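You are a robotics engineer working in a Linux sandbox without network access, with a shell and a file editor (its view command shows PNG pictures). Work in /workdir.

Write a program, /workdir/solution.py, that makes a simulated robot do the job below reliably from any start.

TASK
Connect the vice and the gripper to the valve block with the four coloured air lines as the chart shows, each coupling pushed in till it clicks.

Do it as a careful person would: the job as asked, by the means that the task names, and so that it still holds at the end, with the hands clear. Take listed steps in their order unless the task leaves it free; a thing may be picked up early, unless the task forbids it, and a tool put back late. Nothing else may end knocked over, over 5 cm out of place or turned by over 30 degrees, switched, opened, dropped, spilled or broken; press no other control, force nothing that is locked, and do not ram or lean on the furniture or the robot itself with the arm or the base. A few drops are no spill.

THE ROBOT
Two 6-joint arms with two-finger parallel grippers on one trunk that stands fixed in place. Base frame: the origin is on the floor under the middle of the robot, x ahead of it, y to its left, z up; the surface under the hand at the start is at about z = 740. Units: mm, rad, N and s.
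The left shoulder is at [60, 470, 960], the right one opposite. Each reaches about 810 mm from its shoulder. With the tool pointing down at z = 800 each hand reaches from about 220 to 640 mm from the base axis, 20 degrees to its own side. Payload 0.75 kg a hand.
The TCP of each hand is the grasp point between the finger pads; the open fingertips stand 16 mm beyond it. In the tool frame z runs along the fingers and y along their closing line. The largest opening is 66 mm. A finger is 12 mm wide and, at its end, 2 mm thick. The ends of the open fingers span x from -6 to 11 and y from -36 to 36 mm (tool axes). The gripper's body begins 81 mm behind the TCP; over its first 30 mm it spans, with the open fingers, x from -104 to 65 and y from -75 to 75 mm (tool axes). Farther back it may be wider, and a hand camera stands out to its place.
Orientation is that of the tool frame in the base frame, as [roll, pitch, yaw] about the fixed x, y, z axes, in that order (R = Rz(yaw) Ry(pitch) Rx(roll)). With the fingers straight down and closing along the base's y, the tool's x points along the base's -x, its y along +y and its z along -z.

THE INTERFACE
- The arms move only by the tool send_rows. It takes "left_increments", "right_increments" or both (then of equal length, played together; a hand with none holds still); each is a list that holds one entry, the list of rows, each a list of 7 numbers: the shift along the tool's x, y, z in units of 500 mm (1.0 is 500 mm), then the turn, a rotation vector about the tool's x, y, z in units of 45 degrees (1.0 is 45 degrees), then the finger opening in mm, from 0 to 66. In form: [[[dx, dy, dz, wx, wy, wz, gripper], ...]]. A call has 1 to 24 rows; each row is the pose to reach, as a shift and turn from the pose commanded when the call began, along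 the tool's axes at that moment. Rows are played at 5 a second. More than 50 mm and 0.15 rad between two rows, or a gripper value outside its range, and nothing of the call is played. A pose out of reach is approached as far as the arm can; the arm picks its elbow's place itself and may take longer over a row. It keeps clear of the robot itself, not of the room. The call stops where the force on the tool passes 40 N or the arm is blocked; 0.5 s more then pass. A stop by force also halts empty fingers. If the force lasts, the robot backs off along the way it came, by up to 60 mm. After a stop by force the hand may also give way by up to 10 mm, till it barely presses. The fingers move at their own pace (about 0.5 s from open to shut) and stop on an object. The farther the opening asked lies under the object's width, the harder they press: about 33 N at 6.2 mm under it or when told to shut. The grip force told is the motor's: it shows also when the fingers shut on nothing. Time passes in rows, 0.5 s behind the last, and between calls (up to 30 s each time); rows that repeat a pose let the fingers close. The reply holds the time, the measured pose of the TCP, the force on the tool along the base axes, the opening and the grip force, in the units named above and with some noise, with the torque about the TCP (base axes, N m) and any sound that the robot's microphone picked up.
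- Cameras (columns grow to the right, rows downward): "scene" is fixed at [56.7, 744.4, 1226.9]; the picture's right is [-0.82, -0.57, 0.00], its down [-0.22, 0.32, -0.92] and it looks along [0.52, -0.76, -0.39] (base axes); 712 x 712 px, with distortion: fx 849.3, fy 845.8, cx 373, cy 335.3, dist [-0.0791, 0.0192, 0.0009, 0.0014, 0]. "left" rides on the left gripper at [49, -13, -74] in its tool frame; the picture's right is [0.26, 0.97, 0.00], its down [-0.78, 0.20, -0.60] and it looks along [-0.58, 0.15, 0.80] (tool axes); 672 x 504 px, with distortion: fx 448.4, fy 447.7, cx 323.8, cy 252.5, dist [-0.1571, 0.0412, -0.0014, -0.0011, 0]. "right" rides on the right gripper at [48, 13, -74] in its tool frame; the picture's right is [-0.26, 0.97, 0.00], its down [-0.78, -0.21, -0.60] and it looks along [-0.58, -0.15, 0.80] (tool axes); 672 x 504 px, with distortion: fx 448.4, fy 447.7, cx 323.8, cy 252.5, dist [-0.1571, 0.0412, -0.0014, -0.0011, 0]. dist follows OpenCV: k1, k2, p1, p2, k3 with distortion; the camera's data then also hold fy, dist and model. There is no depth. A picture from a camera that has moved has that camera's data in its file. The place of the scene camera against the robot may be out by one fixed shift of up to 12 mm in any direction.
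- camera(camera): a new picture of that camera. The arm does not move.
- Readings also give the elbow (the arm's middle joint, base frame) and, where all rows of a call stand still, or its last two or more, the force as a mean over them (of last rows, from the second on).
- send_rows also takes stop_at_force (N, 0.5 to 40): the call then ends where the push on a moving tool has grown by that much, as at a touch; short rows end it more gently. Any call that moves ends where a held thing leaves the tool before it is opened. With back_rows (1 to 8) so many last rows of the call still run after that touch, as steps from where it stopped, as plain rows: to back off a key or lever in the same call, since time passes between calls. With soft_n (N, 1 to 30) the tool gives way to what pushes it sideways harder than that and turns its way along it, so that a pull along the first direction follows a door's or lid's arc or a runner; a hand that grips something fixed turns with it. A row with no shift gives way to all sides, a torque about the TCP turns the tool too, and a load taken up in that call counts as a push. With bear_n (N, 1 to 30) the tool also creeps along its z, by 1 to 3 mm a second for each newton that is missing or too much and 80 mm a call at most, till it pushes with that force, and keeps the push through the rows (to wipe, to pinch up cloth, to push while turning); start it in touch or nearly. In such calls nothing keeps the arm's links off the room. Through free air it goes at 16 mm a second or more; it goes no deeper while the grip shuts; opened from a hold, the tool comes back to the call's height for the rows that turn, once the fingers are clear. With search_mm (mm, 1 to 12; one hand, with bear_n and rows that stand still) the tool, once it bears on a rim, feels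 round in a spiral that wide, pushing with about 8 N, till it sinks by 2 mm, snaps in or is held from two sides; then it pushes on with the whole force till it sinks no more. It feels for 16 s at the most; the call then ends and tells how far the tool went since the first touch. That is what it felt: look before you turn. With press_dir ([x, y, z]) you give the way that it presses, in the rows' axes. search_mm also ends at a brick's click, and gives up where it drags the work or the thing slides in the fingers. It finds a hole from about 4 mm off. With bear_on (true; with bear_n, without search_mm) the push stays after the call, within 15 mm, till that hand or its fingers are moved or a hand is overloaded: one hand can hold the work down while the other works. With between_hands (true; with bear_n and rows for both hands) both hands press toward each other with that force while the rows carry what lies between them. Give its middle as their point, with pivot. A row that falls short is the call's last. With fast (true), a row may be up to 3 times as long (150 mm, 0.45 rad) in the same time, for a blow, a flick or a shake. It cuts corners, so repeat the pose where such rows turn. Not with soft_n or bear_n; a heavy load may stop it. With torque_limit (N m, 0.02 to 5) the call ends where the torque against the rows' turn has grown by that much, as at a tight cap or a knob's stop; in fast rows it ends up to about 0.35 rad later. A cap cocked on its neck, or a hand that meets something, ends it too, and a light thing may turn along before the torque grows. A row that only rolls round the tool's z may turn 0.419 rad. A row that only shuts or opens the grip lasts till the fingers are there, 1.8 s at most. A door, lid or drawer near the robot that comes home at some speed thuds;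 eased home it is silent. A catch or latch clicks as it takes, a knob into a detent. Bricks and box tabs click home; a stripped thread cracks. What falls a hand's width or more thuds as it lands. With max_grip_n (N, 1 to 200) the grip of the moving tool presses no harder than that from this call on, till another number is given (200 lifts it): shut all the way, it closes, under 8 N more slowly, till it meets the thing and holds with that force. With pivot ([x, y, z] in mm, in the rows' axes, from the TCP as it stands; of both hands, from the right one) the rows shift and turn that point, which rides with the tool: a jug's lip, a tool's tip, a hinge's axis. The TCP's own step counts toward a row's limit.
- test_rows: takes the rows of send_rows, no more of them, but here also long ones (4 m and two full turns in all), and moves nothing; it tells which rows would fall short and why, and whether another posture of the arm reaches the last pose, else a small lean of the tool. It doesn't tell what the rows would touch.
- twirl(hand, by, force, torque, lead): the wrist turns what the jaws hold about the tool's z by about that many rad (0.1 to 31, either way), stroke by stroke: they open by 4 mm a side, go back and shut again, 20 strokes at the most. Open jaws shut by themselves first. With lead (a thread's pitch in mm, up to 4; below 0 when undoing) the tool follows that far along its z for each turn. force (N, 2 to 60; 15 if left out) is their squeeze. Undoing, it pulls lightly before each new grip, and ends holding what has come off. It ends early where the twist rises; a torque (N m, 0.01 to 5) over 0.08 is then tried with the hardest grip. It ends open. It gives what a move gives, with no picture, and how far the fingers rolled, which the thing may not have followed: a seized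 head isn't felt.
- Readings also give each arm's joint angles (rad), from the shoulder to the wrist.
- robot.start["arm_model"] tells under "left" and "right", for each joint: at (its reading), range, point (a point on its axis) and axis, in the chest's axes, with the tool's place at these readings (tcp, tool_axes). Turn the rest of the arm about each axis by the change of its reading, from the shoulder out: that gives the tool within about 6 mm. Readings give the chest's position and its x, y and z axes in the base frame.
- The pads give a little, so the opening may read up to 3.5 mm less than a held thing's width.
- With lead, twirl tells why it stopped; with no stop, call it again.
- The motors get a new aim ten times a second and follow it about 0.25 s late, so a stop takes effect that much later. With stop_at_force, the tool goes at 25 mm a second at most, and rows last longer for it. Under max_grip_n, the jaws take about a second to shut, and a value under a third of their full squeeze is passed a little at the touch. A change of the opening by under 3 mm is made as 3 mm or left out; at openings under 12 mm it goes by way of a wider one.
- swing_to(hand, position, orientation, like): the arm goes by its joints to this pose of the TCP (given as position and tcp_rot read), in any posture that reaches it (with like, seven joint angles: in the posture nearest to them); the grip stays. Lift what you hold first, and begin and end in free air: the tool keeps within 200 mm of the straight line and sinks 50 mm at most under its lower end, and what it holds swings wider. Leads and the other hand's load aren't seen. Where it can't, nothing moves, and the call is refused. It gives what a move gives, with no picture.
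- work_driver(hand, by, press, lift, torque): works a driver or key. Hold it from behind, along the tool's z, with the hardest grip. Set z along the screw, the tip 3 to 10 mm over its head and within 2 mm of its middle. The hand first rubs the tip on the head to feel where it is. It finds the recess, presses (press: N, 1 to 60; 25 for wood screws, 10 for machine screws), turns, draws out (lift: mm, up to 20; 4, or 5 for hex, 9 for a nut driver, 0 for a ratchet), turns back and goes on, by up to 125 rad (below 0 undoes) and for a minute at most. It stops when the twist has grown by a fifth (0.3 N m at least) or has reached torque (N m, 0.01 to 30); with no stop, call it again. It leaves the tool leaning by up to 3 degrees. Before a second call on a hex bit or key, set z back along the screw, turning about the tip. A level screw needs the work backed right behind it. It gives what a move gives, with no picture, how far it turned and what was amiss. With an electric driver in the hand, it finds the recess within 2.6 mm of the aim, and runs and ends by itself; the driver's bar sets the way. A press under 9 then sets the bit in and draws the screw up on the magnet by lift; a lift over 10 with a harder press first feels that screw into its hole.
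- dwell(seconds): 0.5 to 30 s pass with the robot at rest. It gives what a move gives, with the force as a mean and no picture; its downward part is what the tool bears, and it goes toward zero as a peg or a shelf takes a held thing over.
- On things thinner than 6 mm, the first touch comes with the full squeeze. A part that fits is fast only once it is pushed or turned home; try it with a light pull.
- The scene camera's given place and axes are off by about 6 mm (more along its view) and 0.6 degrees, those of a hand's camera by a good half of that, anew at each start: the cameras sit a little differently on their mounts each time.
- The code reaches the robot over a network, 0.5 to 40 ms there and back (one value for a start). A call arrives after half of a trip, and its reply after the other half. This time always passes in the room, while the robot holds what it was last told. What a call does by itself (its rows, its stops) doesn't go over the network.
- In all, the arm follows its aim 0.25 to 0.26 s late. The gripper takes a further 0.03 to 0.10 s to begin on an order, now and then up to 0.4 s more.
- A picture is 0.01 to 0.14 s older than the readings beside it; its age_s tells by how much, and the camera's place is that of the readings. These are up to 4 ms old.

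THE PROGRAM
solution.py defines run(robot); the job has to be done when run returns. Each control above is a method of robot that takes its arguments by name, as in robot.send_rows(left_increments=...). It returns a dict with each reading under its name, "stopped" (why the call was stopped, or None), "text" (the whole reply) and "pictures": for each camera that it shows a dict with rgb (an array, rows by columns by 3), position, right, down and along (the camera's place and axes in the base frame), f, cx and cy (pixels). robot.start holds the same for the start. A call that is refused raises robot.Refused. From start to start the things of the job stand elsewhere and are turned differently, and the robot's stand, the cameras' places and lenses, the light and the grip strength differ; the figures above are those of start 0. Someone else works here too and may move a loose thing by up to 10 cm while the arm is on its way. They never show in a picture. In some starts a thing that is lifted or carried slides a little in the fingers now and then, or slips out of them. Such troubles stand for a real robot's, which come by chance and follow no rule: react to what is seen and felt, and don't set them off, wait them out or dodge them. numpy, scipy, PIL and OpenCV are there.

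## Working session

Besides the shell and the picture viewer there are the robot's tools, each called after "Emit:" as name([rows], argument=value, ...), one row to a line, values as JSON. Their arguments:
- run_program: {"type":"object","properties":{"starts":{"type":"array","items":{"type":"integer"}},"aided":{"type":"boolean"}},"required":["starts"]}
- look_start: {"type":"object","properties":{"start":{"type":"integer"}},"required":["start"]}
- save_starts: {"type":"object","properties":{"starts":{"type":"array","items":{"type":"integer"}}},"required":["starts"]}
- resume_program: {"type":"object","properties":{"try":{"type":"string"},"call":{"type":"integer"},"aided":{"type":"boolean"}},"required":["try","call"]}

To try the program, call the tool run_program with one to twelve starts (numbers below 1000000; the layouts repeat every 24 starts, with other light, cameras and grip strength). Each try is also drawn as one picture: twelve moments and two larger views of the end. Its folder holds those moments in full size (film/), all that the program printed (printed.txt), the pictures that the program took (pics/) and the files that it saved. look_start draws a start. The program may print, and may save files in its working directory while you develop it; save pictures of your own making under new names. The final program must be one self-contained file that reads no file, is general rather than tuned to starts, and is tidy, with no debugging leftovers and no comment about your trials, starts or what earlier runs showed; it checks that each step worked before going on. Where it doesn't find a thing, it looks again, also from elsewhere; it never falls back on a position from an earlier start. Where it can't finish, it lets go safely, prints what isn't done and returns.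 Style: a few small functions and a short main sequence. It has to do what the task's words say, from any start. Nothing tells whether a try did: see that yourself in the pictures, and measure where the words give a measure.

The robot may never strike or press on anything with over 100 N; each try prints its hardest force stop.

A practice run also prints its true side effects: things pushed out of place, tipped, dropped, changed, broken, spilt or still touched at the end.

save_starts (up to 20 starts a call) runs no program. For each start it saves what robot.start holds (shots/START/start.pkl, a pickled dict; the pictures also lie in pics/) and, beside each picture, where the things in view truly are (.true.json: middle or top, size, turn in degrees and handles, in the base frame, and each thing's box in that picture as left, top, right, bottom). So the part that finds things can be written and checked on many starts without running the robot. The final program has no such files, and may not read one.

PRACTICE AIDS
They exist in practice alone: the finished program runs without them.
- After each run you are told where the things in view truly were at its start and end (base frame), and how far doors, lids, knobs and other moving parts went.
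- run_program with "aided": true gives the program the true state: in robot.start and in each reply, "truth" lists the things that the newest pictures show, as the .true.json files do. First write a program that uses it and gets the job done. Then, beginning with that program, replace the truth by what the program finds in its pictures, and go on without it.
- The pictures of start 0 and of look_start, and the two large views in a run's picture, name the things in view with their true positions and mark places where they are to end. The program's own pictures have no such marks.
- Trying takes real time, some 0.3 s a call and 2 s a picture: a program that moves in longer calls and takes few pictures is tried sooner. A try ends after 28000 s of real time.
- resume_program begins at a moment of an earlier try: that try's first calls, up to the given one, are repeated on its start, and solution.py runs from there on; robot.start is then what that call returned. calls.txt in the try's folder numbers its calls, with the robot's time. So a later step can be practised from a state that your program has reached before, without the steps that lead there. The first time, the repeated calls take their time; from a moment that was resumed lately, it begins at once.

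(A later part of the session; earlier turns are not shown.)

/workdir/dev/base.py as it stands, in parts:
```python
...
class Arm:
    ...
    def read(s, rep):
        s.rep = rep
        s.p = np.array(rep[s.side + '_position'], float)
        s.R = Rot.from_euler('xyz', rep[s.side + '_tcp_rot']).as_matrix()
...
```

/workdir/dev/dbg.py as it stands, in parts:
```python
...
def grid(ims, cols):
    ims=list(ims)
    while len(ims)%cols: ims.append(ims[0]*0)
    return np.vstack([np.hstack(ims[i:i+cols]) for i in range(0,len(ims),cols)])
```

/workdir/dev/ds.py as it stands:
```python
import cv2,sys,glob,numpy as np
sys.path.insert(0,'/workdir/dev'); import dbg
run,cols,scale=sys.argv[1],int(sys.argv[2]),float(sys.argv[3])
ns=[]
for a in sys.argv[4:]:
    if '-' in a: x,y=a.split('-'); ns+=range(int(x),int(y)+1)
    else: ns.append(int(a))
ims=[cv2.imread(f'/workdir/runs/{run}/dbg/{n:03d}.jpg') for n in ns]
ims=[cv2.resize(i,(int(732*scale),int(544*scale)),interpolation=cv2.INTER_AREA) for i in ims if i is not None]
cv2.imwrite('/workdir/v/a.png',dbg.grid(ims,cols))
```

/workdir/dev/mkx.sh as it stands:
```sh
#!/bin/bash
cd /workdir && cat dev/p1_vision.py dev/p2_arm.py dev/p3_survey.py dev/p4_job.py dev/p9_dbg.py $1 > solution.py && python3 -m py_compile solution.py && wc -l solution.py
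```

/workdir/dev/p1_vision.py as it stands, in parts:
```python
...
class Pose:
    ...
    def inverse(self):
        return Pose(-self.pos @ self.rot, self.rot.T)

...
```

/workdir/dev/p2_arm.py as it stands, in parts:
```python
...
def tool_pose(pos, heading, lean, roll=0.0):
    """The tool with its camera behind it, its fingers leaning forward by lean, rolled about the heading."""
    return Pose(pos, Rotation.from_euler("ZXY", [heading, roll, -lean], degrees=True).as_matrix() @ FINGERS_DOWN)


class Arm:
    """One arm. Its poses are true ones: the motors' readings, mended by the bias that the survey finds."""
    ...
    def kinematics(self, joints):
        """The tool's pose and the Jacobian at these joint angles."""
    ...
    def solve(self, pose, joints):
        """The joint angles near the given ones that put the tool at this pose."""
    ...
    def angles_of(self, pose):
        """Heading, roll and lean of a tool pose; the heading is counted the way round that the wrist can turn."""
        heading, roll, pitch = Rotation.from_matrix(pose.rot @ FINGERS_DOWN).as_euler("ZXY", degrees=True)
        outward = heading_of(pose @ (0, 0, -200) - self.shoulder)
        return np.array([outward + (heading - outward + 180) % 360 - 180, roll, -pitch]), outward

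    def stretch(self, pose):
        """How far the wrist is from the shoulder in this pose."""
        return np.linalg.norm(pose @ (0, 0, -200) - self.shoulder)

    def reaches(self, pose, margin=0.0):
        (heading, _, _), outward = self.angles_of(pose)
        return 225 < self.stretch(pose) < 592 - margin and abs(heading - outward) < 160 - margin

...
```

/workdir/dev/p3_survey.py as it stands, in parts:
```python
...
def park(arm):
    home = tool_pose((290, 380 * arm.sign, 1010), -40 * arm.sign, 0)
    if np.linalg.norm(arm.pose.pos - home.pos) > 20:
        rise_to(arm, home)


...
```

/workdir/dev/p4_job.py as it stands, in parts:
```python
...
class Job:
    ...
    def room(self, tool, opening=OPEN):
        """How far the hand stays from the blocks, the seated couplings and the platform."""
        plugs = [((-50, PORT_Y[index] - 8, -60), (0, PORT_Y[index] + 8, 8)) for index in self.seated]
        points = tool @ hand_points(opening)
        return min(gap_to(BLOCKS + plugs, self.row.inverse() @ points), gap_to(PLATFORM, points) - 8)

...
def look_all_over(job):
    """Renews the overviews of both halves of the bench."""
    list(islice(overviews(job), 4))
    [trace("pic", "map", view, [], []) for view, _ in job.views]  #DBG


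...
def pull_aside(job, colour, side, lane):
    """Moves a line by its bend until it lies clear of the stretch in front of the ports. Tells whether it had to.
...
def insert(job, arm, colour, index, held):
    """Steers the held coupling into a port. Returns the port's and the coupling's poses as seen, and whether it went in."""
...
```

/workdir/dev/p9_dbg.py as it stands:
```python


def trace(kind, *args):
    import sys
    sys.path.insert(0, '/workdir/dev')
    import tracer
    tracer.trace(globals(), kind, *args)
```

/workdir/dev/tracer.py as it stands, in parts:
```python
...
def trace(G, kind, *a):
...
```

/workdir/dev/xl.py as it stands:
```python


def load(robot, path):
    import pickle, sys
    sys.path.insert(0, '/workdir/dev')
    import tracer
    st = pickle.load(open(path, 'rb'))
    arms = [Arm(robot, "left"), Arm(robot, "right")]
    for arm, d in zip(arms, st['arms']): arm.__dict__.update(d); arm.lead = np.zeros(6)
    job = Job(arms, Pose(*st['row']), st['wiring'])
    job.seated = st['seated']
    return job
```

```bash
cd /workdir && grep -n "^state 418" -A26 runs/031_start56/log.txt | cut -c1-200;  grep -n "^state 404" -A24 runs/031_start26/log.txt | tail -14| cut -c1-200; python3 - <<'E'
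import cv2,sys
sys.path.insert(0,'/workdir/dev'); import dbg
ims=[cv2.resize(cv2.imread(f'/workdir/runs/031_start{s}/dbg/{n:03d}.jpg'),None,fx=.5,fy=.5,interpolation=cv2.INTER_AREA) for s,ns in ((56,(85,91,94,95,96,97,102,103)),(26,(85,91,94,95,96,97)),(71,(77,80,84,85,86,90))) for n in ns]
cv2.imwrite('/workdir/v/a.png',dbg.grid(ims,4))
E
```

```text
521:state 418 blue
522-    mv l t=787.2 [ 356.  352. 1063.] [-87.   0. -24.] err [0.3 1.5 4.1] 1.0 F[ 7.4 -3.6  1.8] w65.9
523-  pic 91 over []
524-    mv l t=790.8 [ 290.  380. 1010.] [-40.   0.  -0.] err [-0.7 -0.5  1.4] 0.5 F[ 5.5 -2.3  2.4] w65.9
525-    mv r t=794.7 [ 362. -148. 1063.] [ 89.   0. -24.] err [ 1.9  0.5 -5.7] 1.1 F[ -8.9 -10.7  -5.2] w65.9
526-  pic 92 over []
527-    mv r t=797.2 [ 364. -318. 1063.] [ 89.   0. -24.] err [0.1 1.  0.3] 0.4 F[7.5 5.5 3. ] w65.9
528-  pic 93 over []
529-    mv r t=801.0 [ 290. -380. 1010.] [40.  0. -0.] err [-0.7 -0.9  0.9] 0.7 F[6.8 2.3 3. ] w65.9
530-    mv l t=804.6 [ 354.  522. 1063.] [-87.   0. -24.] err [ 0.6 -1.2 -3.2] 0.9 F[-3.6  0.4 -2.7] w65.9
531-  pic 94 over [([503.0, 318.0, 748.0], 30, 1.0)]
532-WORK left blue [503.5 317.6 747.5] hpr[30.  0.  0.] vice CLOSE 0
533-    mv l t=811.9 [465. 295. 842.] [30.  0.  8.] err [ 2.2  4.6 -1. ] 0.7 F[ 0.4 -0.8  3.5] w65.9
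534-  pic 95 lying [506.3 326.1 745.5] hpr[31.2 -0.6 -0.1] 0.98
535-grip 1.2 1.2 False [-36.6   0.   21.5] hpr[180. -18. 180.] best plug 9
536-    mv l t=814.6 [465. 301. 776.] [31.  0. 18.] err [-0.6 -1.8  0.3] 0.3 F[-5.7  2.9  3.2] w27.9
537-    mv l t=815.9 [468. 303. 764.] [31.  0. 18.] err [1.3 0.2 0.7] 0.4 F[-4.2  1.5  2.3] w27.9
538-    mv l t=817.0 [470. 304. 758.] [31.  0. 18.] err [ 0.  -0.2 -0. ] 0.4 F[-5.1  2.2  4.1] w27.9
539-    mv l t=818.0 [471. 304. 756.] [31.  0. 18.] err [-0.5 -0.3  0.9] 0.2 F[-9.6  3.3  8.6] w28.6
540-gripped 4.4 30.8
541-    mv l t=821.6 [463. 302. 845.] [32.  0. 18.] err [ -2.2   9.1 -13.2] 1.9 F[  4.2   1.2 -15.9] w4.4
542-put 0.27 [431.6 343.2 748.5] hpr[0.7 0.  0. ]
543-    mv l t=823.4 [390. 344. 831.] [ 1.  0. 18.] err [37.6 -8.5  8.5] 10.3 F[ 4.8  1.2 -7.4] w4.8 stopped in row 6 (left hand): the force on the tool passed its limit at 40 N (the readings are from
544-    mv l t=826.7 [413. 333. 881.] [11. -1. 20.] err [-2.7 -2.4 -2.4] 1.4 F[ 2.4 -0.7 -5.4] w27.7
545-state 441 blue
546-    mv l t=833.3 [ 356.  352. 1063.] [-87.   0. -24.] err [1.2 0.1 3. ] 1.0 F[ 1.3  0.  -3.3] w65.7
547-  pic 96 over [([440.0, 350.0, 748.0], 58, 1.0)]
517-WORK left blue [456.7 267.9 747.5] hpr[44.  0.  0.] vice CLOSE 0
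518-    mv l t=765.2 [424. 237. 842.] [44.  0.  8.] err [-0.6  3.2 -5.1] 1.0 F[ 0.9 -0.4  3.3] w65.9
519-  pic 95 lying [461.9 274.2 745.9] hpr[41.4  0.4 -0.4] 0.97
520-grip 1.2 1.2 False [-36.6  -0.   21. ] hpr[180. -18. 180.] best plug 9
521-    mv l t=768.2 [426. 242. 776.] [41.  0. 18.] err [ 0.9 -0.5 -1.2] 0.4 F[-4.4  3.8  3.7] w28.0
522-    mv l t=769.3 [429. 245. 764.] [41.  0. 18.] err [ 0.3 -0.8  2.1] 0.3 F[ 0.4 -1.2  3.9] w27.8
523-    mv l t=770.5 [430. 246. 758.] [41.  0. 18.] err [-0.5 -1.   2. ] 0.2 F[-6.4  3.1  8.9] w28.5
524-    mv l t=771.4 [431. 247. 756.] [41.  0. 18.] err [-1.  -2.   4.7] 0.7 F[-7.  -0.1 22.2] w29.1
525-    mv l t=772.3 [429. 244. 761.] [41. -0. 19.] err [-0.1  0.5 -0.6] 0.3 F[-2.7 -1.4  8.7] w28.6
526-gripped 4.5 33.2
527-    mv l t=776.0 [423. 242. 849.] [41. -0. 18.] err [ 0.7  2.7 -8.9] 0.6 F[-0.1 -0.5 -6.2] w4.3
528-put 0.33 [382.9 310.7 748.5] hpr[-0.1  0.   0. ]
529-    mv l t=778.5 [340. 312. 831.] [-0. -0. 18.] err [1.  0.5 3.6] 0.7 F[ 5.4 -5.6 -3.5] w4.5
530-    mv l t=780.8 [340. 312. 761.] [-0. -0. 18.] err [-2.2  2.4 -1. ] 0.7 F[-11.4   6.2  17.4] w4.3
```

View /workdir/v/a.png

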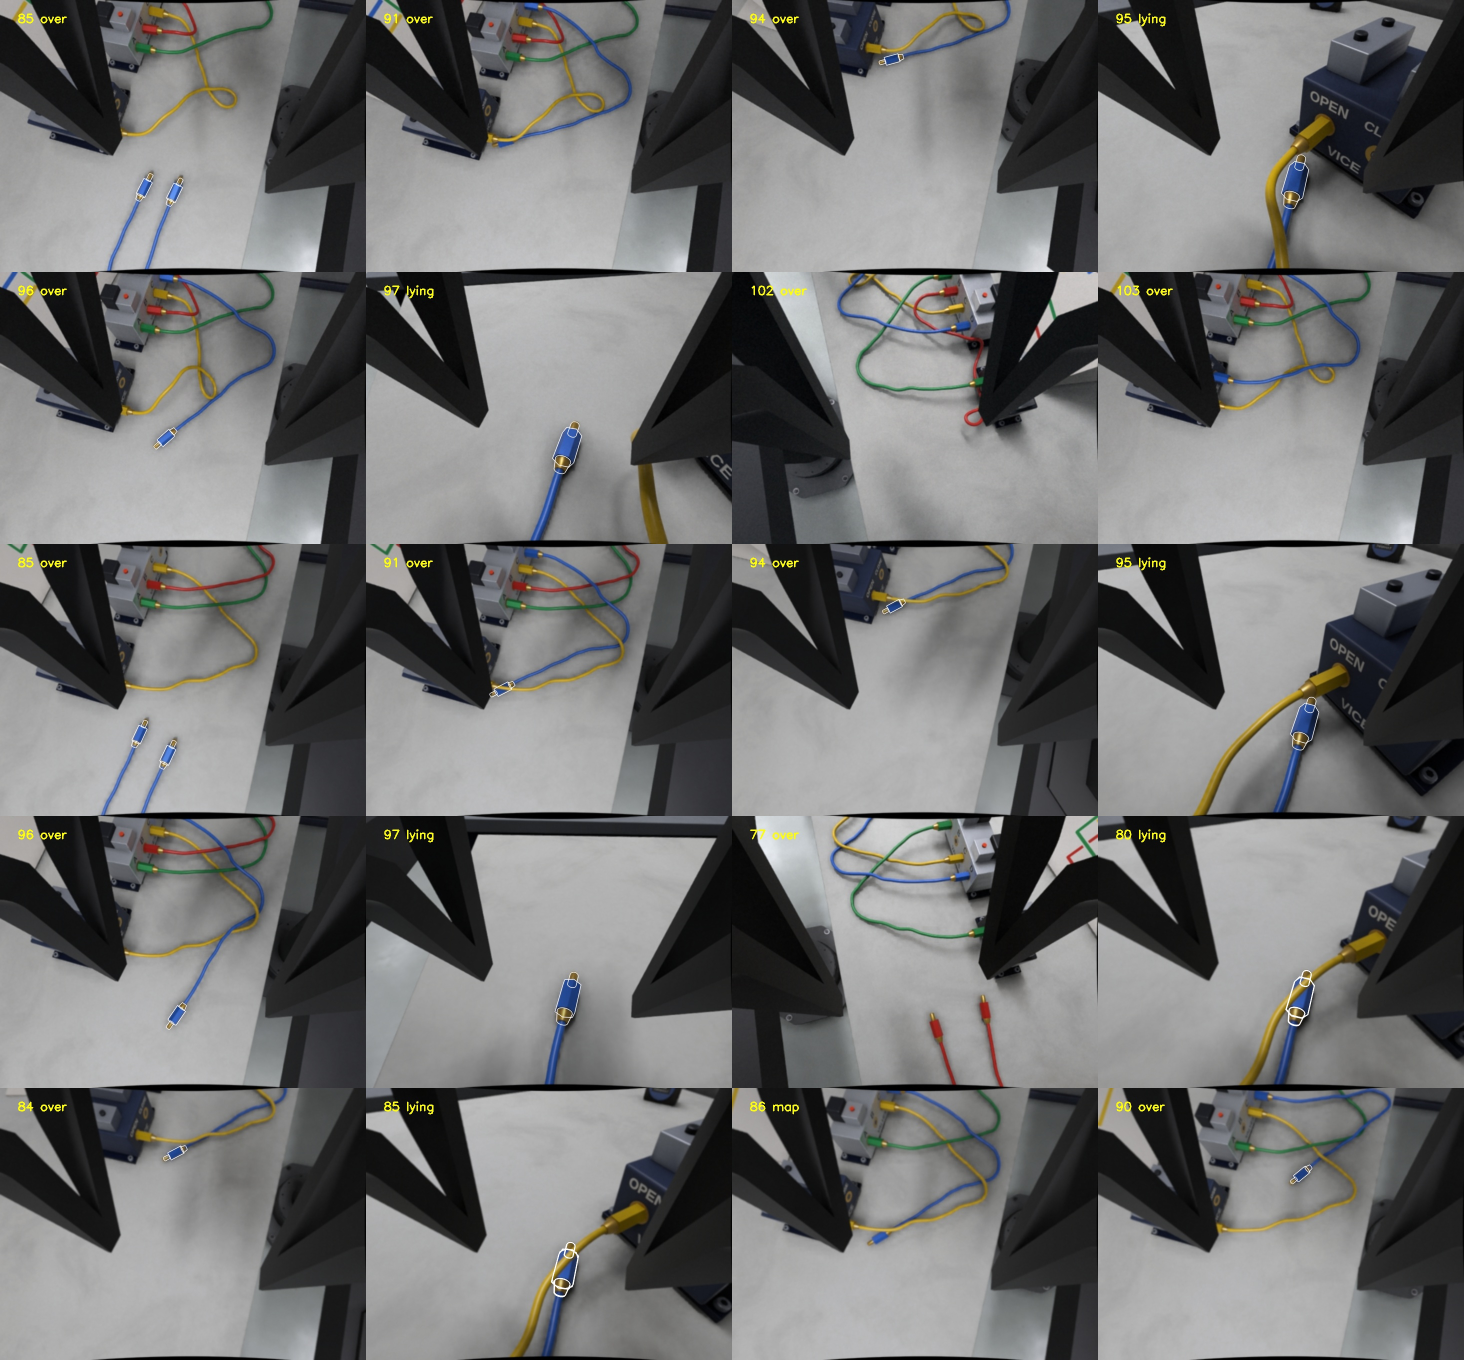

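```bash
cd /workdir && grep -n "^state 989" -A42 runs/031_start29/log.txt | cut -c1-185; tail -8 runs/031_start29/log.txt | cut -c1-185; grep -n "^HAUL" runs/031_start46/log.txt | head -1
```

```text
1223:state 989 yellow
1224-    mv l t=1782.7 [ 365.  250. 1063.] [-88.   0. -24.] err [-0.3  0.9 -2.6] 0.4 F[-6.6  7.3 -4.2] w66.0
1225-  pic 172 over [([453.0, 305.0, 748.0], 76, 0.96), ([478.0, 121.0, 748.0], -104, 0.8)]
1226-WORK left yellow [452.6 305.2 747.5] hpr[76.  0.  0.] valve C None
1227-    mv l t=1791.6 [442. 262. 842.] [76.  0.  8.] err [ 0.7 -2.   0.5] 0.3 F[ 2.2 -0.7  1.8] w66.0
1228-  pic 173 lying [453.8 308.5 745.1] hpr[69.2 15.1  1.8] 1.0
1229-grip 0.0 0.0 True [-3.2  0.   9.9] hpr[-180.  -18. -180.] best plug 0.0
1230-    mv l t=1794.6 [452. 304. 777.] [69.  0.  3.] err [ 0.6 -0.2  0.6] 0.5 F[ 1.8 -0.8  2.7] w28.1
1231-  pic 174 lying [454.1 306.3 747.9] hpr[69.  13.8  0.9] 0.97
1232-    mv l t=1795.9 [452. 302. 767.] [69.  0.  4.] err [-0.2  0.5 -0.9] 0.2 F[-5.7  2.7  2.2] w28.1
1233-    mv l t=1796.8 [453. 302. 761.] [69.  0.  4.] err [-0.5 -0.4 -0.5] 0.4 F[-5.6  2.9  1.6] w28.1
1234-    mv l t=1797.8 [453. 303. 758.] [69.  0.  4.] err [-0.5 -0.7  0.8] 0.2 F[ 1.8 -1.5  2. ] w28.1
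1235-gripped 15.3 30.8
1236-    mv l t=1801.5 [451. 300. 849.] [69.  0.  4.] err [-1.2  0.3 -0.2] 0.2 F[ 1.1 -0.7 -5.4] w15.3
1237-put 1.34 [480.3 -20.5 748.5] hpr[ -0.   0. -20.]
1238-    mv l t=1806.7 [473. -17. 833.] [ -0. -20.  18.] err [ 3.1  5.3 -3.1] 1.0 F[-7.6 10.   0.5] w15.3
1239-    mv l t=1809.0 [473. -17. 763.] [ -0. -20.  18.] err [ 1.2 -4.   2.2] 0.7 F[-5.   7.8  3.1] w15.3
1240-    mv l t=1812.1 [460.  -6. 805.] [ -1. -20.  19.] err [-1.4  1.7 -4.8] 0.6 F[  9.2 -10.4  -5.7] w28.3
1241-state 1006 yellow
1242-    mv l t=1817.2 [ 365.  250. 1063.] [-88.   0. -24.] err [  20.  -137.5 -123.1] 35.8 F[ 1.  -2.6 -7.1] w66.0 stopped in row 5 (left hand): the force on the tool passed its limit 
1243-  pic 175 over []
1244-    mv l t=1818.9 [ 290.  380. 1010.] [-40.   0.  -0.] err [  71.6 -245.1 -107.2] 26.6 F[-4.5  1.5 -5.8] w66.0 stopped in row 5 (left hand): the force on the tool passed its limit 
1245-    mv r t=1822.7 [ 365. -250. 1063.] [ 88.   0. -24.] err [-0.1  2.1 -7.5] 1.3 F[-7.3 -6.4 -4.2] w66.0
1246-  pic 176 over []
1247-    mv l t=1824.4 [ 290.  380. 1010.] [-40.   0.  -0.] err [  46.5 -229.2 -114.6] 33.2 F[-1.7 -2.7 -7.1] w66.0 stopped in row 6 (left hand): the force on the tool passed its limit 
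1248-    mv r t=1826.7 [ 365. -420. 1063.] [ 88.   0. -24.] err [-2.8 -0.9  2.1] 0.8 F[8.3 4.  3.3] w66.0
1249-  pic 177 over []
1250-    mv r t=1830.4 [ 290. -380. 1010.] [40.  0. -0.] err [ 1.3 -1.3  1. ] 0.4 F[6.7 1.8 2.4] w66.0
1251-    mv l t=1831.9 [ 365.  420. 1063.] [-88.   0. -24.] err [ -38.4 -257.2 -170.4] 23.8 F[-1.5 -0.8 -5. ] w66.0 stopped in row 5 (left hand): the force on the tool passed its limit 
1252-  pic 178 over []
1253-    mv l t=1834.3 [ 310.  150. 1013.] [-50.   0. -20.] err [ 10.6  -3.9 -82.5] 28.8 F[ 2.4 -4.1 -0.7] w66.0 heard: pop stopped in row 9 (left hand): the arm was blocked; the comman
1254-  pic 179 over []
1255-    mv l t=1837.6 [ 290.  380. 1010.] [-40.   0.  -0.] err [-6.6  1.7  0.3] 1.4 F[ 6.  -2.4  0.9] w66.0 heard: thud
1256-    mv r t=1840.4 [ 310. -150. 1013.] [ 50.   0. -20.] err [ 2.2 -0.8 -7.6] 1.4 F[-6.3 -7.4 -3.7] w66.0
1257-  pic 180 over []
1258-    mv r t=1843.0 [ 420. -320. 1043.] [ 15.   0. -20.] err [ 0.   0.8 -1.5] 0.8 F[-10.8  -3.6  -4.5] w66.0
1259-  pic 181 over []
1260-    mv r t=1845.8 [ 290. -380. 1010.] [40.  0. -0.] err [-0.3 -0.   4.1] 0.9 F[5.8 2.4 1.8] w66.0
1261-    mv l t=1848.6 [ 420.  320. 1043.] [-15.   0. -20.] err [ 0.1 -1.1 -6.8] 0.8 F[-9.6  3.3 -3.4] w66.0
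1262-  pic 182 over []
1263-    mv l t=1852.5 [ 365.  250. 1063.] [-88.   0. -24.] err [0.7 0.1 3.9] 0.7 F[ 8.9 -7.5  3.7] w66.0
1264-    mv l t=1856.4 [ 290.  380. 1010.] [-40.   0.  -0.] err [-1.6  0.3  2.4] 0.5 F[ 5.4 -2.3  2.5] w66.0
1265-    mv r t=1860.1 [ 365. -250. 1063.] [ 88.   0. -24.] err [ 1.7 -0.7 -6.3] 0.9 F[-6.8 -5.9 -5.2] w66.0
  pic 205 over []
    mv l t=2034.1 [ 290.  380. 1010.] [-40.   0.  -0.] err [  16.5 -150.2 -140.6] 38.5 F[ 3.9 -4.8 -0.9] w66.0
    mv r t=2037.8 [ 365. -250. 1063.] [ 88.   0. -24.] err [ 1.1  0.6 -6.8] 1.3 F[-6.5 -6.1 -4.6] w66.0
  pic 206 over []
    mv l t=2040.5 [286. 250. 905.] [-45.  -0.  38.] err [  9.5  -9.5 -13.8] 3.6 F[ 6.  -3.   0.3] w28.1
    mv r t=2043.3 [ 368. -230. 1098.] [ 88.   1. -25.] err [ 0.7 -0.2 -0. ] 0.3 F[-8.1 -7.9 -6.7] w28.1
    mv l t=2047.9 [ 290.  380. 1010.] [-40.   0.  -0.] err [ 8.7 -3.9 -4.4] 2.1 F[-4.6  0.7 -3.1] w28.1
    mv r t=2051.6 [ 290. -380. 1010.] [40.  0. -0.] err [-1.   0.   3.4] 1.2 F[4.8 2.1 2.2] w28.1
58:HAUL 0.0 left [314.3 239.9 755.1] hpr[-142.7   18.  -180. ] 9 [423.2 463.3 765.1] hpr[-174.3   18.  -180. ]
```

```bash
cd /workdir && tail -32 runs/031_start29/log.txt | head -25 | cut -c1-300; python3 dev/ds.py 031_start29 4 0.5 172 175 178 179 182 202 203 205; cat > dev/x9.py <<'E'

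exec(open('/workdir/dev/xl.py').read())
def run(robot):
    job = load(robot, '/workdir/runs/031_start46/state/33.pkl')
    look_all_over(job)
    plain = Arm.take_reading
    def tr(self, reply):
        plain(self, reply)
        trace('TEXT', np.degrees(self.joints).round(), [l for l in reply['text'].split('\n') if not l.startswith(('left', 'right', 'chest', 't:', 'stops so far'))], reply['stopped'])
    Arm.take_reading = tr
    ps = Arm.send
    def send(self, commands):
        if len(commands) > 24: trace('CMD', np.degrees(commands).round())
        return ps(self, commands)
    Arm.send = send
    pull_aside(job, 'blue', 1, 80)
E
dev/mkx.sh dev/x9.py
```

```text
    mv l t=1993.7 [294. 300. 759.] [-63.  -0.  18.] err [0.1 0.6 0.3] 0.5 F[-9.6  6.6 13.3] w28.7
    mv l t=1994.9 [294. 301. 760.] [-63.   0.  18.] err [ 1.4 -1.3  2.3] 0.6 F[ 4.2 -3.1 -4.3] w28.1
gripped 5.2 31.2
    mv l t=2003.3 [400. 150. 765.] [-58.   0.  18.] err [-2.4  2.8 -5.3] 1.2 F[-2.2  2.1  8.2] w5.2
    mv l t=2006.8 [387. 161. 803.] [-59.  -0.  17.] err [-0.6 -0.5 -1.8] 0.4 F[ 5.2 -5.8 -4.4] w28.1
state 1101 yellow
    mv l t=2010.8 [ 365.  250. 1063.] [-88.   0. -24.] err [ 1.9  2.8 -0.8] 0.5 F[ 0.2  1.  -3.9] w66.0
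  pic 203 over [([317.0, 225.0, 748.0], 140, 1.0)]
WORK left yellow [317.  224.9 747.5] hpr[140.   0.   0.] valve C None
    mv l t=2015.3 [283. 254. 842.] [-40.   0.   8.] err [ 0.8 -1.9  1. ] 0.5 F[ 1.1 -1.6  3.5] w66.0
  pic 204 lying [317.2 225.6 749. ] hpr[142.4  10.4   7.8] 1.0
grip 1.0 1.0 False [ 5.4  0.  10.5] hpr[ -0.  18. 180.] best plug 9
    mv l t=2018.6 [309. 232. 780.] [-38.   0.  28.] err [-0.3  1.3  0.2] 0.3 F[-2.1  3.6  3.9] w28.1
    mv l t=2019.9 [313. 229. 770.] [-38.   0.  28.] err [ 0.3 -1.   0.2] 0.2 F[-3.6  3.2  4.3] w28.1
    mv l t=2020.8 [315. 227. 764.] [-38.   0.  28.] err [ 0.4  0.4 -0.2] 0.3 F[-3.6  2.8  4.6] w28.1
    mv l t=2021.8 [317. 226. 762.] [-38.   0.  28.] err [ 0.5 -0.4  0.8] 0.4 F[-3.6  3.5  3.8] w28.1
gripped 15.3 30.7
    mv l t=2024.9 [309. 233. 849.] [-38.  -0.  28.] err [ -0.9  -2.1 -34.9] 1.3 F[ 1.9 -1.  -1.4] w15.3
put 1.47 [360.3  39.5 748.5] hpr[-0.  0.  0.]
    mv l t=2027.5 [357.  39. 831.] [-180.   -0.   18.] err [-50.2 183.7 -20.8] 135.1 F[-3.   1.8  1.1] w15.3
    mv l t=2029.0 [357.  39. 761.] [-180.   -0.   18.] err [-49.9 183.1  48.6] 135.1 F[-2.8  3.7  1.3] w15.3
    mv l t=2031.8 [292. 238. 849.] [-46.  -0.  29.] err [ 11.8 -11.2 -19.3] 2.6 F[ 3.5 -4.6 -2.5] w28.3
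state 1117 yellow
    mv l t=2032.7 [ 365.  250. 1063.] [-88.   0. -24.] err [ -59.8  -22.4 -214.9] 71.3 F[ 4.8 -4.2 -1.1] w66.0
  pic 205 over []
1327 solution.py
```

View /workdir/v/a.png

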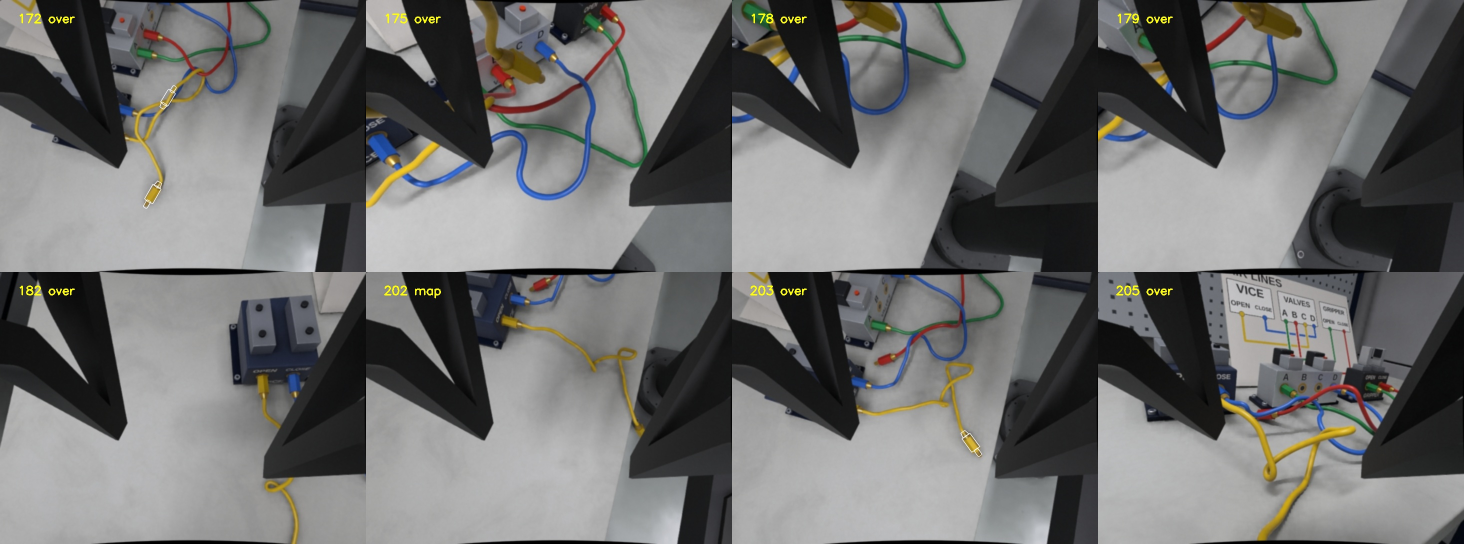

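Emit:
resume_program(try="031_start46", call=33)

```text
start 46: the program ran to its end; ended at 118 s after 23 calls; force stops 1, the hardest at 49 N; side effects: none; picture: runs/032_start46/film.png
truly, at the start (base frame, mm): blue air line middle [369.0, 150.0, 748.0]; blue coupling middle [428.0, 17.0, 748.0], turned -60.0 degrees; blue coupling middle [461.0, 41.0, 748.0], turned -59.0 degrees; yellow air line middle [271.0, -293.0, 744.0]; yellow coupling middle [302.0, -152.0, 747.0], turned 111.0 degrees; red air line middle [420.0, -235.0, 744.0]; red coupling middle [421.0, -91.0, 747.0], turned 86.0 degrees; red coupling middle [468.0, -100.0, 747.0], turned 83.0 degrees; green air line middle [360.0, 99.0, 745.0]; green coupling middle [284.0, -24.0, 747.0], turned -17.0 degrees; green coupling middle [329.0, -40.0, 747.0], turned -15.0 degrees
truly, at the end (base frame, mm): blue air line middle [387.0, 297.0, 746.0]; blue coupling middle [359.0, 141.0, 748.0], turned -89.0 degrees; blue coupling middle [446.0, 172.0, 747.0], turned 5.0 degrees; yellow air line middle [271.0, -293.0, 744.0]; yellow coupling middle [254.0, -150.0, 747.0], turned 37.0 degrees; yellow coupling middle [302.0, -152.0, 747.0], turned 111.0 degrees; red air line middle [420.0, -235.0, 744.0]; red coupling middle [421.0, -91.0, 747.0], turned 86.0 degrees; red coupling middle [468.0, -100.0, 747.0], turned 83.0 degrees; green air line middle [362.0, 112.0, 745.0]; green coupling middle [311.0, -21.0, 747.0], turned -108.0 degrees; green coupling middle [360.0, -25.0, 749.0], turned -86.0 degrees
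```

```bash
cd /workdir && sed -n '/gripped/,$p' runs/032_start46/log.txt | cut -c1-420 | awk 'NR<3 || NR%3==0 || /TEXT|mv/'
```

```text
gripped 5.0 33.4
CMD [[ 54.  24. 120. -31.  44. 118.]
 [ 54.  23. 119. -30.  48. 116.]
 [ 56.  21. 113. -29.  62. 113.]
 [ 57.  21. 108. -30.  70. 111.]
 [ 59.  24.  99. -31.  84. 108.]
 [ 60.  26.  89. -33.  96. 104.]
 [ 61.  29.  80. -37. 107.  98.]
 [ 61.  31.  72. -39. 114.  94.]
 [ 61.  34.  59. -43. 123.  86.]
 [ 61.  38.  48. -48. 129.  79.]
 [ 59.  33.  53. -46. 123.  72.]
 [ 57.  31.  56. -45. 119.  63.]
 [ 55.  29.  58. -45. 116.  55.]
 [ 53.  28.  59. -45. 113.  46.]
 [ 53.  29.  63. -44. 110.  49.]
 [ 53.  30.  68. -43. 106.  53.]
 [ 50.  23.  80. -41.  97.  56.]
 [ 46.  18.  91. -40.  89.  58.]
 [ 44.  16.  97. -40.  83.  59.]
 [ 39.  13. 106. -39.  73.  60.]
 [ 34.  11. 114. -38.  62.  59.]
 [ 30.  10. 118. -38.  54.  59.]
 [ 23.  12. 124. -37.  41.  57.]
 [ 16.  15. 129. -36.  29.  53.]
 [ 10.  18. 131. -32.  21.  47.]
 [  3.  22. 132. -22.  13.  32.]
TEXT [ 61.  29.  76. -37. 111.  96.] [] None
TEXT [ 61.  35.  55. -45. 126.  83.] [] None
TEXT [ 52.  17. 112. -43.  79. 107.] [] None
TEXT [  31.   22.  145. -107.   32.  168.] ['stopped in row 17 (left hand): the force on the tool passed its limit at 49 N (the readings are from after the stop); the commanded pose is now the measured one'] stopped in row 17 (left hand): the force on the tool passed its limit at 49 N (the readings are from after the stop); the commanded pose is now the measured one
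    mv l t=114.3 [423. 463. 765.] [ 8.  0. 18.] err [-57.8 -67.2  -2.7] 30.2 F[-3.3  2.   3.8] w5.0 stopped in row 17 (left hand): the force on the tool passed its limit at 49 N (the readings are from after the stop); the commanded pose is now the measured one
TEXT [  32.   22.  145. -107.   32.  168.] [] None
TEXT [ 37.  12. 149. -90.  33. 155.] [] None
    mv l t=118.1 [343. 381. 800.] [31. -5. 36.] err [-0.3  1.  -0.5] 0.5 F[ 4.8 -1.3 -5.3] w28.1
```

```bash
cd /workdir && sed -i "s/trace('TEXT', .*/trace('TEXT', np.degrees(self.joints).round(), reply['t'], repr(reply['text']), [k for k in reply if not k.startswith(('left','right'))])/" dev/x9.py && dev/mkx.sh dev/x9.py
```

```text
1327 solution.py
```

Emit:
resume_program(try="031_start46", call=33)

```text
start 46: the program ran to its end; ended at 118 s after 23 calls; force stops 1, the hardest at 55 N; side effects: none; picture: runs/033_start46/film.png
truly, at the start (base frame, mm): blue air line middle [369.0, 150.0, 748.0]; blue coupling middle [428.0, 17.0, 748.0], turned -60.0 degrees; blue coupling middle [461.0, 41.0, 748.0], turned -59.0 degrees; yellow air line middle [271.0, -293.0, 744.0]; yellow coupling middle [302.0, -152.0, 747.0], turned 111.0 degrees; red air line middle [420.0, -235.0, 744.0]; red coupling middle [421.0, -91.0, 747.0], turned 86.0 degrees; red coupling middle [468.0, -100.0, 747.0], turned 83.0 degrees; green air line middle [360.0, 99.0, 745.0]; green coupling middle [284.0, -24.0, 747.0], turned -17.0 degrees; green coupling middle [329.0, -40.0, 747.0], turned -15.0 degrees
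truly, at the end (base frame, mm): blue air line middle [382.0, 296.0, 745.0]; blue coupling middle [336.0, 144.0, 748.0], turned -99.0 degrees; blue coupling middle [444.0, 166.0, 747.0], turned 19.0 degrees; yellow air line middle [271.0, -293.0, 744.0]; yellow coupling middle [254.0, -150.0, 747.0], turned 37.0 degrees; yellow coupling middle [302.0, -152.0, 747.0], turned 111.0 degrees; red air line middle [420.0, -235.0, 744.0]; red coupling middle [421.0, -91.0, 747.0], turned 86.0 degrees; red coupling middle [468.0, -100.0, 747.0], turned 83.0 degrees; green air line middle [327.0, 120.0, 744.0]; green coupling middle [286.0, -17.0, 747.0], turned 97.0 degrees; green coupling middle [329.0, -23.0, 747.0], turned 70.0 degrees
```

```bash
cd /workdir && grep TEXT runs/033_start46/log.txt | tail -7 | head -4 | cut -c1-1100; grep -n "" runs/033_start46/calls.txt | tail -8
```

```text
TEXT [ 53.  26. 123. -33.  38. 120.] 99.5 "t: 99.5\nleft_position: [315.4, 245.0, 759.6]\nleft_tcp_rot: [3.117, 0.347, -2.454]\nleft_force: [-0.2, -0.8, 0.2]\nleft_mean force: [-0.01, -0.22, -1.31]\nleft_ft_torque: [0.18, 0.03, 0.03]\nleft_width: 5.0\nleft_grasp_force: 33.3\nleft_joint angles: [0.922, 0.454, 0.0, 2.142, -0.574, 0.67, 2.089]\nleft_elbow: [172.0, 323.1, 1204.0]\nright_position: [295.8, -379.3, 1007.2]\nright_tcp_rot: [-3.103, 0.016, -2.393]\nright_force: [2.8, -0.2, -0.5]\nright_mean force: [1.95, 0.66, 0.51]\nright_ft_torque: [-0.07, 0.06, -0.02]\nright_width: 65.9\nright_grasp_force: 0.0\nright_joint angles: [0.393, -0.353, 0.0, 2.108, -0.031, 1.358, -0.351]\nright_elbow: [15.9, -488.0, 1262.1]\nleft joints allow a turn about the tool's z of: [5.061, -0.873]\nchest position: [0.1, 0.1, 959.9]\nchest axes: [[1.0, 0.0, 0.0], [0.0, 1.0, 0.0], [0.0, 0.0, 1.0]]" ['stopped',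 'text', 't', 'chest position', 'chest axes', 'pictures']
TEXT [ 61.  29.  76. -38. 111.  96.] 104.0 "t: 104.0\nleft_position: [345.0, 192.6, 987.1]\nleft_tcp_rot: [2.506, 0.693, -2.737]\nleft_force: [-4.6, 8.5, -0.8]\nleft_ft_torque: [-0.19, 0.01, -0.09]\nleft_width: 5.0\nleft_grasp_force: 32.9\nleft_joint angles: [1.063, 0.513, 0.0, 1.33, -0.656, 1.929, 1.674]\nleft_elbow: [157.0, 295.7, 1192.0]\nright_position: [295.6, -379.0, 1007.2]\nright_tcp_rot: [-3.103, 0.016, -2.393]\nright_force: [1.7, 0.3, 0.2]\nright_ft_torque: [-0.05, 0.03, 0.02]\nright_width: 65.9\nright_grasp_force: 0.0\nright_joint angles: [0.393, -0.353, 0.0, 2.11, -0.031, 1.358, -0.351]\nright_elbow: [15.9, -488.0, 1262.1]\nleft joints allow a turn about the tool's z of: [4.712, -1.396]\nchest position: [0.1, 0.1, 959.9]\nchest axes: [[1.0, 0.0, 0.0], [0.0, 1.0, 0.0], [0.0, 0.0, 1.0]]" ['stopped', 'text', 't', 'chest position', 'chest axes', 'pictures']
TEXT [ 61.  35.  55. -45. 126.  83.] 105.7 "t: 105.7\nleft_position: [356.8, 171.7, 1057.8]\nleft_tcp_rot: [2.428, 0.712, -2.775]\nleft_force: [-5.6, 11.3, -4.3]\nleft_ft_torque: [-0.21, 0.01, -0.17]\nleft_width: 5.0\nleft_grasp_force: 33.3\nleft_joint angles: [1.066, 0.609, 0.0, 0.962, -0.791, 2.19, 1.442]\nleft_elbow: [167.1, 276.9, 1172.0]\nleft hand out of reach, approached as far as the arm can: row 6 (row 6: joint 5 at its end (1 is at the shoulder); short by 9.0 mm and 0.017 rad)\nright_position: [295.6, -379.0, 1007.2]\nright_tcp_rot: [-3.103, 0.016, -2.393]\nright_force: [2.2, 0.1, 0.8]\nright_ft_torque: [-0.04, 0.0, 0.04]\nright_width: 65.9\nright_grasp_force: 0.0\nright_joint angles: [0.393, -0.353, 0.0, 2.11, -0.031, 1.358, -0.351]\nright_elbow: [15.9, -488.0, 1262.1]\nleft joints allow a turn about the tool's z of: [4.363, -1.571]\nchest position: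 [0.1, 0.1, 959.9]\nchest axes: [[1.0, 0.0, 0.0], [0.0, 1.0, 0.0], [0.0, 0.0, 1.0]]" ['stopped', 'text', 't', 'chest position', 'chest axes', 'pictures']
TEXT [ 52.  17. 112. -43.  79. 106.] 110.2 "t: 110.2\nleft_position: [360.9, 300.1, 905.3]\nleft_tcp_rot: [2.683, 0.705, -2.714]\nleft_force: [4.1, -7.3, -3.6]\nleft_ft_torque: [0.12, 0.05, 0.16]\nleft_width: 5.0\nleft_grasp_force: 33.3\nleft_joint angles: [0.911, 0.295, 0.0, 1.953, -0.749, 1.372, 1.848]\nleft_elbow: [147.9, 355.9, 1229.9]\nright_position: [295.5, -379.0, 1007.3]\nright_tcp_rot: [-3.103, 0.016, -2.393]\nright_force: [2.0, 0.9, 0.3]\nright_ft_torque: [-0.03, 0.0, 0.01]\nright_width: 65.9\nright_grasp_force: 0.0\nright_joint angles: [0.393, -0.354, 0.0, 2.11, -0.031, 1.358, -0.351]\nright_elbow: [15.9, -488.0, 1262.1]\nleft joints allow a turn about the tool's z of: [4.887, -1.047]\nchest position: [0.1, 0.1, 959.9]\nchest axes: [[1.0, 0.0, 0.0], [0.0, 1.0, 0.0], [0.0, 0.0, 1.0]]" ['stopped', 'text', 't', 'chest position', 'chest axes', 'pictures']
49:49 98.2 s send_rows
50:50 99.5 s send_rows
51:51 104.0 s send_rows
52:52 105.7 s send_rows
53:53 110.2 s send_rows
54:54 114.0 s send_rows
55:55 116.2 s send_rows
56:56 118.0 s send_rows
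```

```bash
cd /workdir && cat > dev/x10.py <<'E'

exec(open('/workdir/dev/xl.py').read())
def run(robot):
    import re
    job = load(robot, '/workdir/runs/031_start46/state/33.pkl')
    rng = np.random.default_rng(0)
    for arm in job.arms:
        park(arm)
    for n in range(500):
        arm = job.arms[n % 2]
        while True:
            pose = tool_pose((rng.uniform(200, 420), arm.sign * rng.uniform(150, 650), rng.choice([760, 800, 860, 920])), rng.uniform(-180, 180), rng.choice([10, 18, 25, 33]), rng.choice([0, 0, 12, -12, 24, -24]))
            if arm.reaches(pose) and arm.stretch(pose) < 330 and job.room(pose) > 6: break
        a0, a1 = np.r_[arm.pose.pos, arm.angles_of(arm.pose)[0]], np.r_[pose.pos, arm.angles_of(pose)[0]]
        q = arm.joints; qs = []
        for s in np.linspace(0, 1, 25)[1:]:
            p = a0 + (a1 - a0) * s
            q = arm.solve(tool_pose(p[:3], p[3], p[5], p[4]), q + arm.bias) - arm.bias; qs.append(q)
        origin = arm.kinematics(arm.joints + arm.lead)[0].inverse()
        steps = [origin @ arm.kinematics(c)[0] for c in qs[2::3]]
        rows = [[*step.pos / 500, *Rotation.from_matrix(step.rot).as_rotvec() / (np.pi / 4), 28] for step in steps]
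        try:
            t = robot.test_rows(**{f"{arm.side}_increments": [np.array(rows).tolist()]})['text']
        except robot.Refused as e:
            t = 'REF ' + str(e)
        trace('T', arm.side[0], a1.round().astype(int).tolist(), round(arm.stretch(pose)), np.degrees(q).round().astype(int).tolist(), repr(t[:400]))
E
dev/mkx.sh dev/x10.py
```

```text
1337 solution.py
```

Emit:
resume_program(try="031_start46", call=33)

```text
start 46: the program ran to its end; ended at 89 s after 500 calls; force stops 0; side effects: none; picture: runs/034_start46/film.png
truly, at the start (base frame, mm): blue air line middle [369.0, 150.0, 748.0]; blue coupling middle [428.0, 17.0, 748.0], turned -60.0 degrees; blue coupling middle [461.0, 41.0, 748.0], turned -59.0 degrees; yellow air line middle [271.0, -293.0, 744.0]; yellow coupling middle [302.0, -152.0, 747.0], turned 111.0 degrees; red air line middle [420.0, -235.0, 744.0]; red coupling middle [421.0, -91.0, 747.0], turned 86.0 degrees; red coupling middle [468.0, -100.0, 747.0], turned 83.0 degrees; green air line middle [360.0, 99.0, 745.0]; green coupling middle [284.0, -24.0, 747.0], turned -17.0 degrees; green coupling middle [329.0, -40.0, 747.0], turned -15.0 degrees
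truly, at the end (base frame, mm): blue air line middle [369.0, 150.0, 748.0]; blue coupling middle [428.0, 17.0, 748.0], turned -60.0 degrees; blue coupling middle [461.0, 41.0, 748.0], turned -59.0 degrees; yellow air line middle [271.0, -293.0, 744.0]; yellow coupling middle [254.0, -150.0, 747.0], turned 37.0 degrees; yellow coupling middle [302.0, -152.0, 747.0], turned 111.0 degrees; red air line middle [420.0, -235.0, 744.0]; red coupling middle [421.0, -91.0, 747.0], turned 86.0 degrees; red coupling middle [468.0, -100.0, 747.0], turned 83.0 degrees; green air line middle [360.0, 99.0, 745.0]; green coupling middle [284.0, -24.0, 747.0], turned -17.0 degrees; green coupling middle [329.0, -40.0, 747.0], turned -15.0 degrees
```

```bash
cd /workdir && grep "^T " runs/034_start46/log.txt | sed "s/^[^']*'//" | sed 's/[0-9.]\+/N/g' | cut -c1-150 | sort | uniq -c | sort -rn | head; python3 - <<'E'
import re
L=[l for l in open('/workdir/runs/034_start46/log.txt') if l.startswith('T ')]
bad=[l for l in L if 'short' in l and 'no row' not in l.lower()]
print(len(L),len(bad))
for l in bad[:45]:
    m=re.findall(r'row (\d+): ([^;]*);',l)
    print(l[:l.index("]",l.index("]")+1)+1], m[-1] if m else l[70:200])
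E
```

```text
    441 every row is in reach'
     13 right hand would fall short: row N (row N: joint N at its end (N is at the shoulder); short by N mm and N rad; another posture of the arm reaches the 
      8 left hand would fall short: row N, N (row N: joint N at its end (N is at the shoulder); short by N mm and N rad; another posture of the arm reaches th
      7 t take that pose from this posture; short by N mm and N rad; another posture of the arm reaches the last pose)"
      6 left hand would fall short: row N (row N: joint N at its end (N is at the shoulder); short by N mm and N rad; another posture of the arm reaches the l
      5 s body; short by N mm and N rad; no clear posture reaches the last pose from here; it does with the tool turned by [-N, N, N] rad about the base axes)
      5 s body; short by N mm and N rad; no clear posture reaches the last pose from here)"
      4 s body; short by N mm and N rad; another posture of the arm reaches the last pose)"
      4 right hand would fall short: row N, N (row N: joint N at its end (N is at the shoulder); short by N mm and N rad; another posture of the arm reaches t
      3 s body; short by N mm and N rad; no clear posture reaches the last pose from here; it does with the tool turned by [N, N, -N] rad about the base axes)
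500 59
T r [209, -516, 760, -170, -24, 25] 268 [-22, 24, 139, 4, 50, 135] ('8', "the arm would meet the robot's body")
T l [204, 440, 760, -111, -24, 25] 247 [-5, 23, 143, 15, 49, -125] ('7', "the arm would meet the robot's body")
T r [358, -349, 760, -108, 24, 18] 319 [41, 26, 128, -50, 39, 192] ('8', 'joint 6 at its end (1 is at the shoulder)')
T r [303, -313, 800, 124, -24, 25] 234 [13, 12, 146, 72, 32, -186] ('8', 'joint 6 at its end (1 is at the shoulder)')
T l [234, 646, 800, 151, 0, 18] 272 [-33, 11, 138, -25, 45, 138] ('8', 'joint 6 at its end (1 is at the shoulder)')
T l [264, 633, 760, 147, -24, 25] 244 [-14, 22, 144, -70, 39, 203] ('7', 'joint 6 at its end (1 is at the shoulder)')
T l [209, 244, 800, -147, 12, 25] 250 [37, 11, 143, 49, 38, -156] ('7', "the arm would meet the robot's body")
T l [276, 496, 920, 176, 24, 18] 328 [-19, -1, 126, 12, 84, 149] ('7', 'joint 6 at its end (1 is at the shoulder)')
T r [379, -318, 760, 60, -24, 25] 244 [30, 22, 144, -166, 18, 125] ('7', "the arm can't take that pose from this posture")
T r [207, -500, 920, -162, 0, 10] 239 [-5, -28, 145, -6, 70, 156] ('8', 'joint 6 at its end (1 is at the shoulder)')
T r [255, -604, 800, -177, -24, 10] 316 [-41, 18, 129, 9, 57, 124] ('7', 'joint 6 at its end (1 is at the shoulder)')
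T r [207, -324, 760, 121, 12, 18] 242 [29, 17, 145, 29, 34, -120] ('7', "the arm would meet the robot's body")
T r [210, -538, 860, -197, -24, 18] 256 [-39, -2, 142, 13, 66, 142] ('7', 'joint 6 at its end (1 is at the shoulder)')
T l [206, 624, 920, 210, 24, 10] 310 [-61, -6, 130, 13, 80, 143] ('6', 'joint 6 at its end (1 is at the shoulder)')
T l [232, 557, 920, 182, 24, 25] 327 [-33, 0, 126, 4, 90, 143] ('7', 'joint 6 at its end (1 is at the shoulder)')
T l [350, 288, 800, -94, 24, 33] 240 [16, 16, 145, 107, 30, -187] ('8', 'joint 6 at its end (1 is at the shoulder)')
T r [218, -542, 800, -152, 0, 25] 236 [-7, 8, 146, -21, 47, 158] ('8', "the arm would meet the robot's body")
T r [210, -314, 760, 203, 0, 10] 248 [44, 15, 143, 5, 30, -167] ('8', "the arm would meet the robot's body")
T l [218, 311, 800, -158, 24, 33] 241 [13, 16, 145, 48, 52, -194] ('7', 'joint 6 at its end (1 is at the shoulder)')
T l [311, 321, 760, -120, 24, 33] 252 [5, 26, 142, 80, 42, -199] ('7', 'joint 6 at its end (1 is at the shoulder)')
T r [261, -591, 800, -159, -12, 10] 290 [-29, 12, 134, -2, 47, 126] ('8', 'joint 6 at its end (1 is at the shoulder)')
T r [247, -540, 760, -169, -12, 10] 252 [-23, 16, 142, 5, 35, 136] ('7', 'joint 6 at its end (1 is at the shoulder)')
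T r [221, -203, 800, 59, 24, 18] 262 [43, 13, 140, 61, 29, -70] ('8', "the arm would meet the robot's body")
T l [210, 374, 800, 78, 12, 18] 242 [43, 8, 144, -14, 50, 130] ('8', "the arm would meet the robot's body")
T r [233, -633, 760, -155, 0, 18] 267 [-30, 18, 139, -27, 34, 146] ('8', 'joint 6 at its end (1 is at the shoulder)')
T l [205, 254, 760, -121, -12, 18] 280 [41, 21, 136, 32, 39, -107] ('7', "the arm would meet the robot's body")
T l [289, 263, 760, -51, 0, 25] 227 [39, 17, 147, 146, 12, -159] ('8', "the arm can't take that pose from this posture")
T l [312, 178, 800, -26, -12, 33] 272 [51, 16, 138, 26, -8, 1] ('8', "the arm can't take that pose from this posture")
T r [290, -397, 800, 156, -12, 25] 293 [2, 15, 134, 24, 51, -179] ('8', 'joint 6 at its end (1 is at the shoulder)')
T l [348, 364, 800, -101, 24, 33] 242 [-3, 16, 144, 80, 40, -185] ('8', 'joint 6 at its end (1 is at the shoulder)')
T r [391, -613, 760, -106, 24, 25] 288 [-7, 25, 135, -92, 26, 186] ('8', 'joint 6 at its end (1 is at the shoulder)')
T r [272, -286, 760, -3, -12, 25] 261 [61, 21, 141, -61, 30, 114] ('8', "the arm would meet the robot's body")
T l [244, 635, 800, 196, 0, 18] 305 [-37, 15, 131, -10, 54, 166] ('7', 'joint 6 at its end (1 is at the shoulder)')
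T r [201, -254, 860, -70, 24, 25] 281 [82, 4, 136, -39, 57, 180] ('8', 'joint 6 at its end (1 is at the shoulder)')
T r [397, -475, 760, 3, 0, 25] 253 [-1, 19, 142, 159, 4, -166] ('8', "the arm can't take that pose from this posture")
T r [274, -641, 800, -164, 0, 10] 298 [-32, 12, 133, -13, 41, 138] ('8', 'joint 6 at its end (1 is at the shoulder)')
T r [258, -547, 920, -160, 12, 10] 266 [-6, -19, 139, -18, 62, 160] ('8', 'joint 6 at its end (1 is at the shoulder)')
T l [211, 580, 760, -52, -24, 10] 269 [-44, 21, 139, 9, 48, -102] ('7', "the arm would meet the robot's body")
T l [302, 526, 800, -111, 24, 25] 260 [-38, 15, 141, 44, 49, -192] ('8', 'joint 6 at its end (1 is at the shoulder)')
T l [323, 494, 760, 176, 24, 10] 321 [-19, 26, 127, 22, 51, 137] ('7', 'joint 6 at its end (1 is at the shoulder)')
T r [341, -207, 800, -11, 24, 33] 270 [55, 18, 139, -120, 21, 184] ('8', 'joint 6 at its end (1 is at the shoulder)')
T r [281, -354, 760, -110, 24, 10] 236 [49, 18, 146, -60, 29, 213] ('7', 'joint 6 at its end (1 is at the shoulder)')
T l [205, 518, 860, 126, 12, 33] 246 [5, -1, 143, -21, 71, 140] ('8', "the arm would meet the robot's body")
T r [412, -444, 760, -30, 12, 25] 264 [9, 21, 140, -139, 8, 176] ('8', "the arm can't take that pose from this posture")
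T l [208, 461, 760, -164, -24, 18] 239 [16, 20, 145, -15, 46, -131] ('8', "the arm would meet the robot's body")
```

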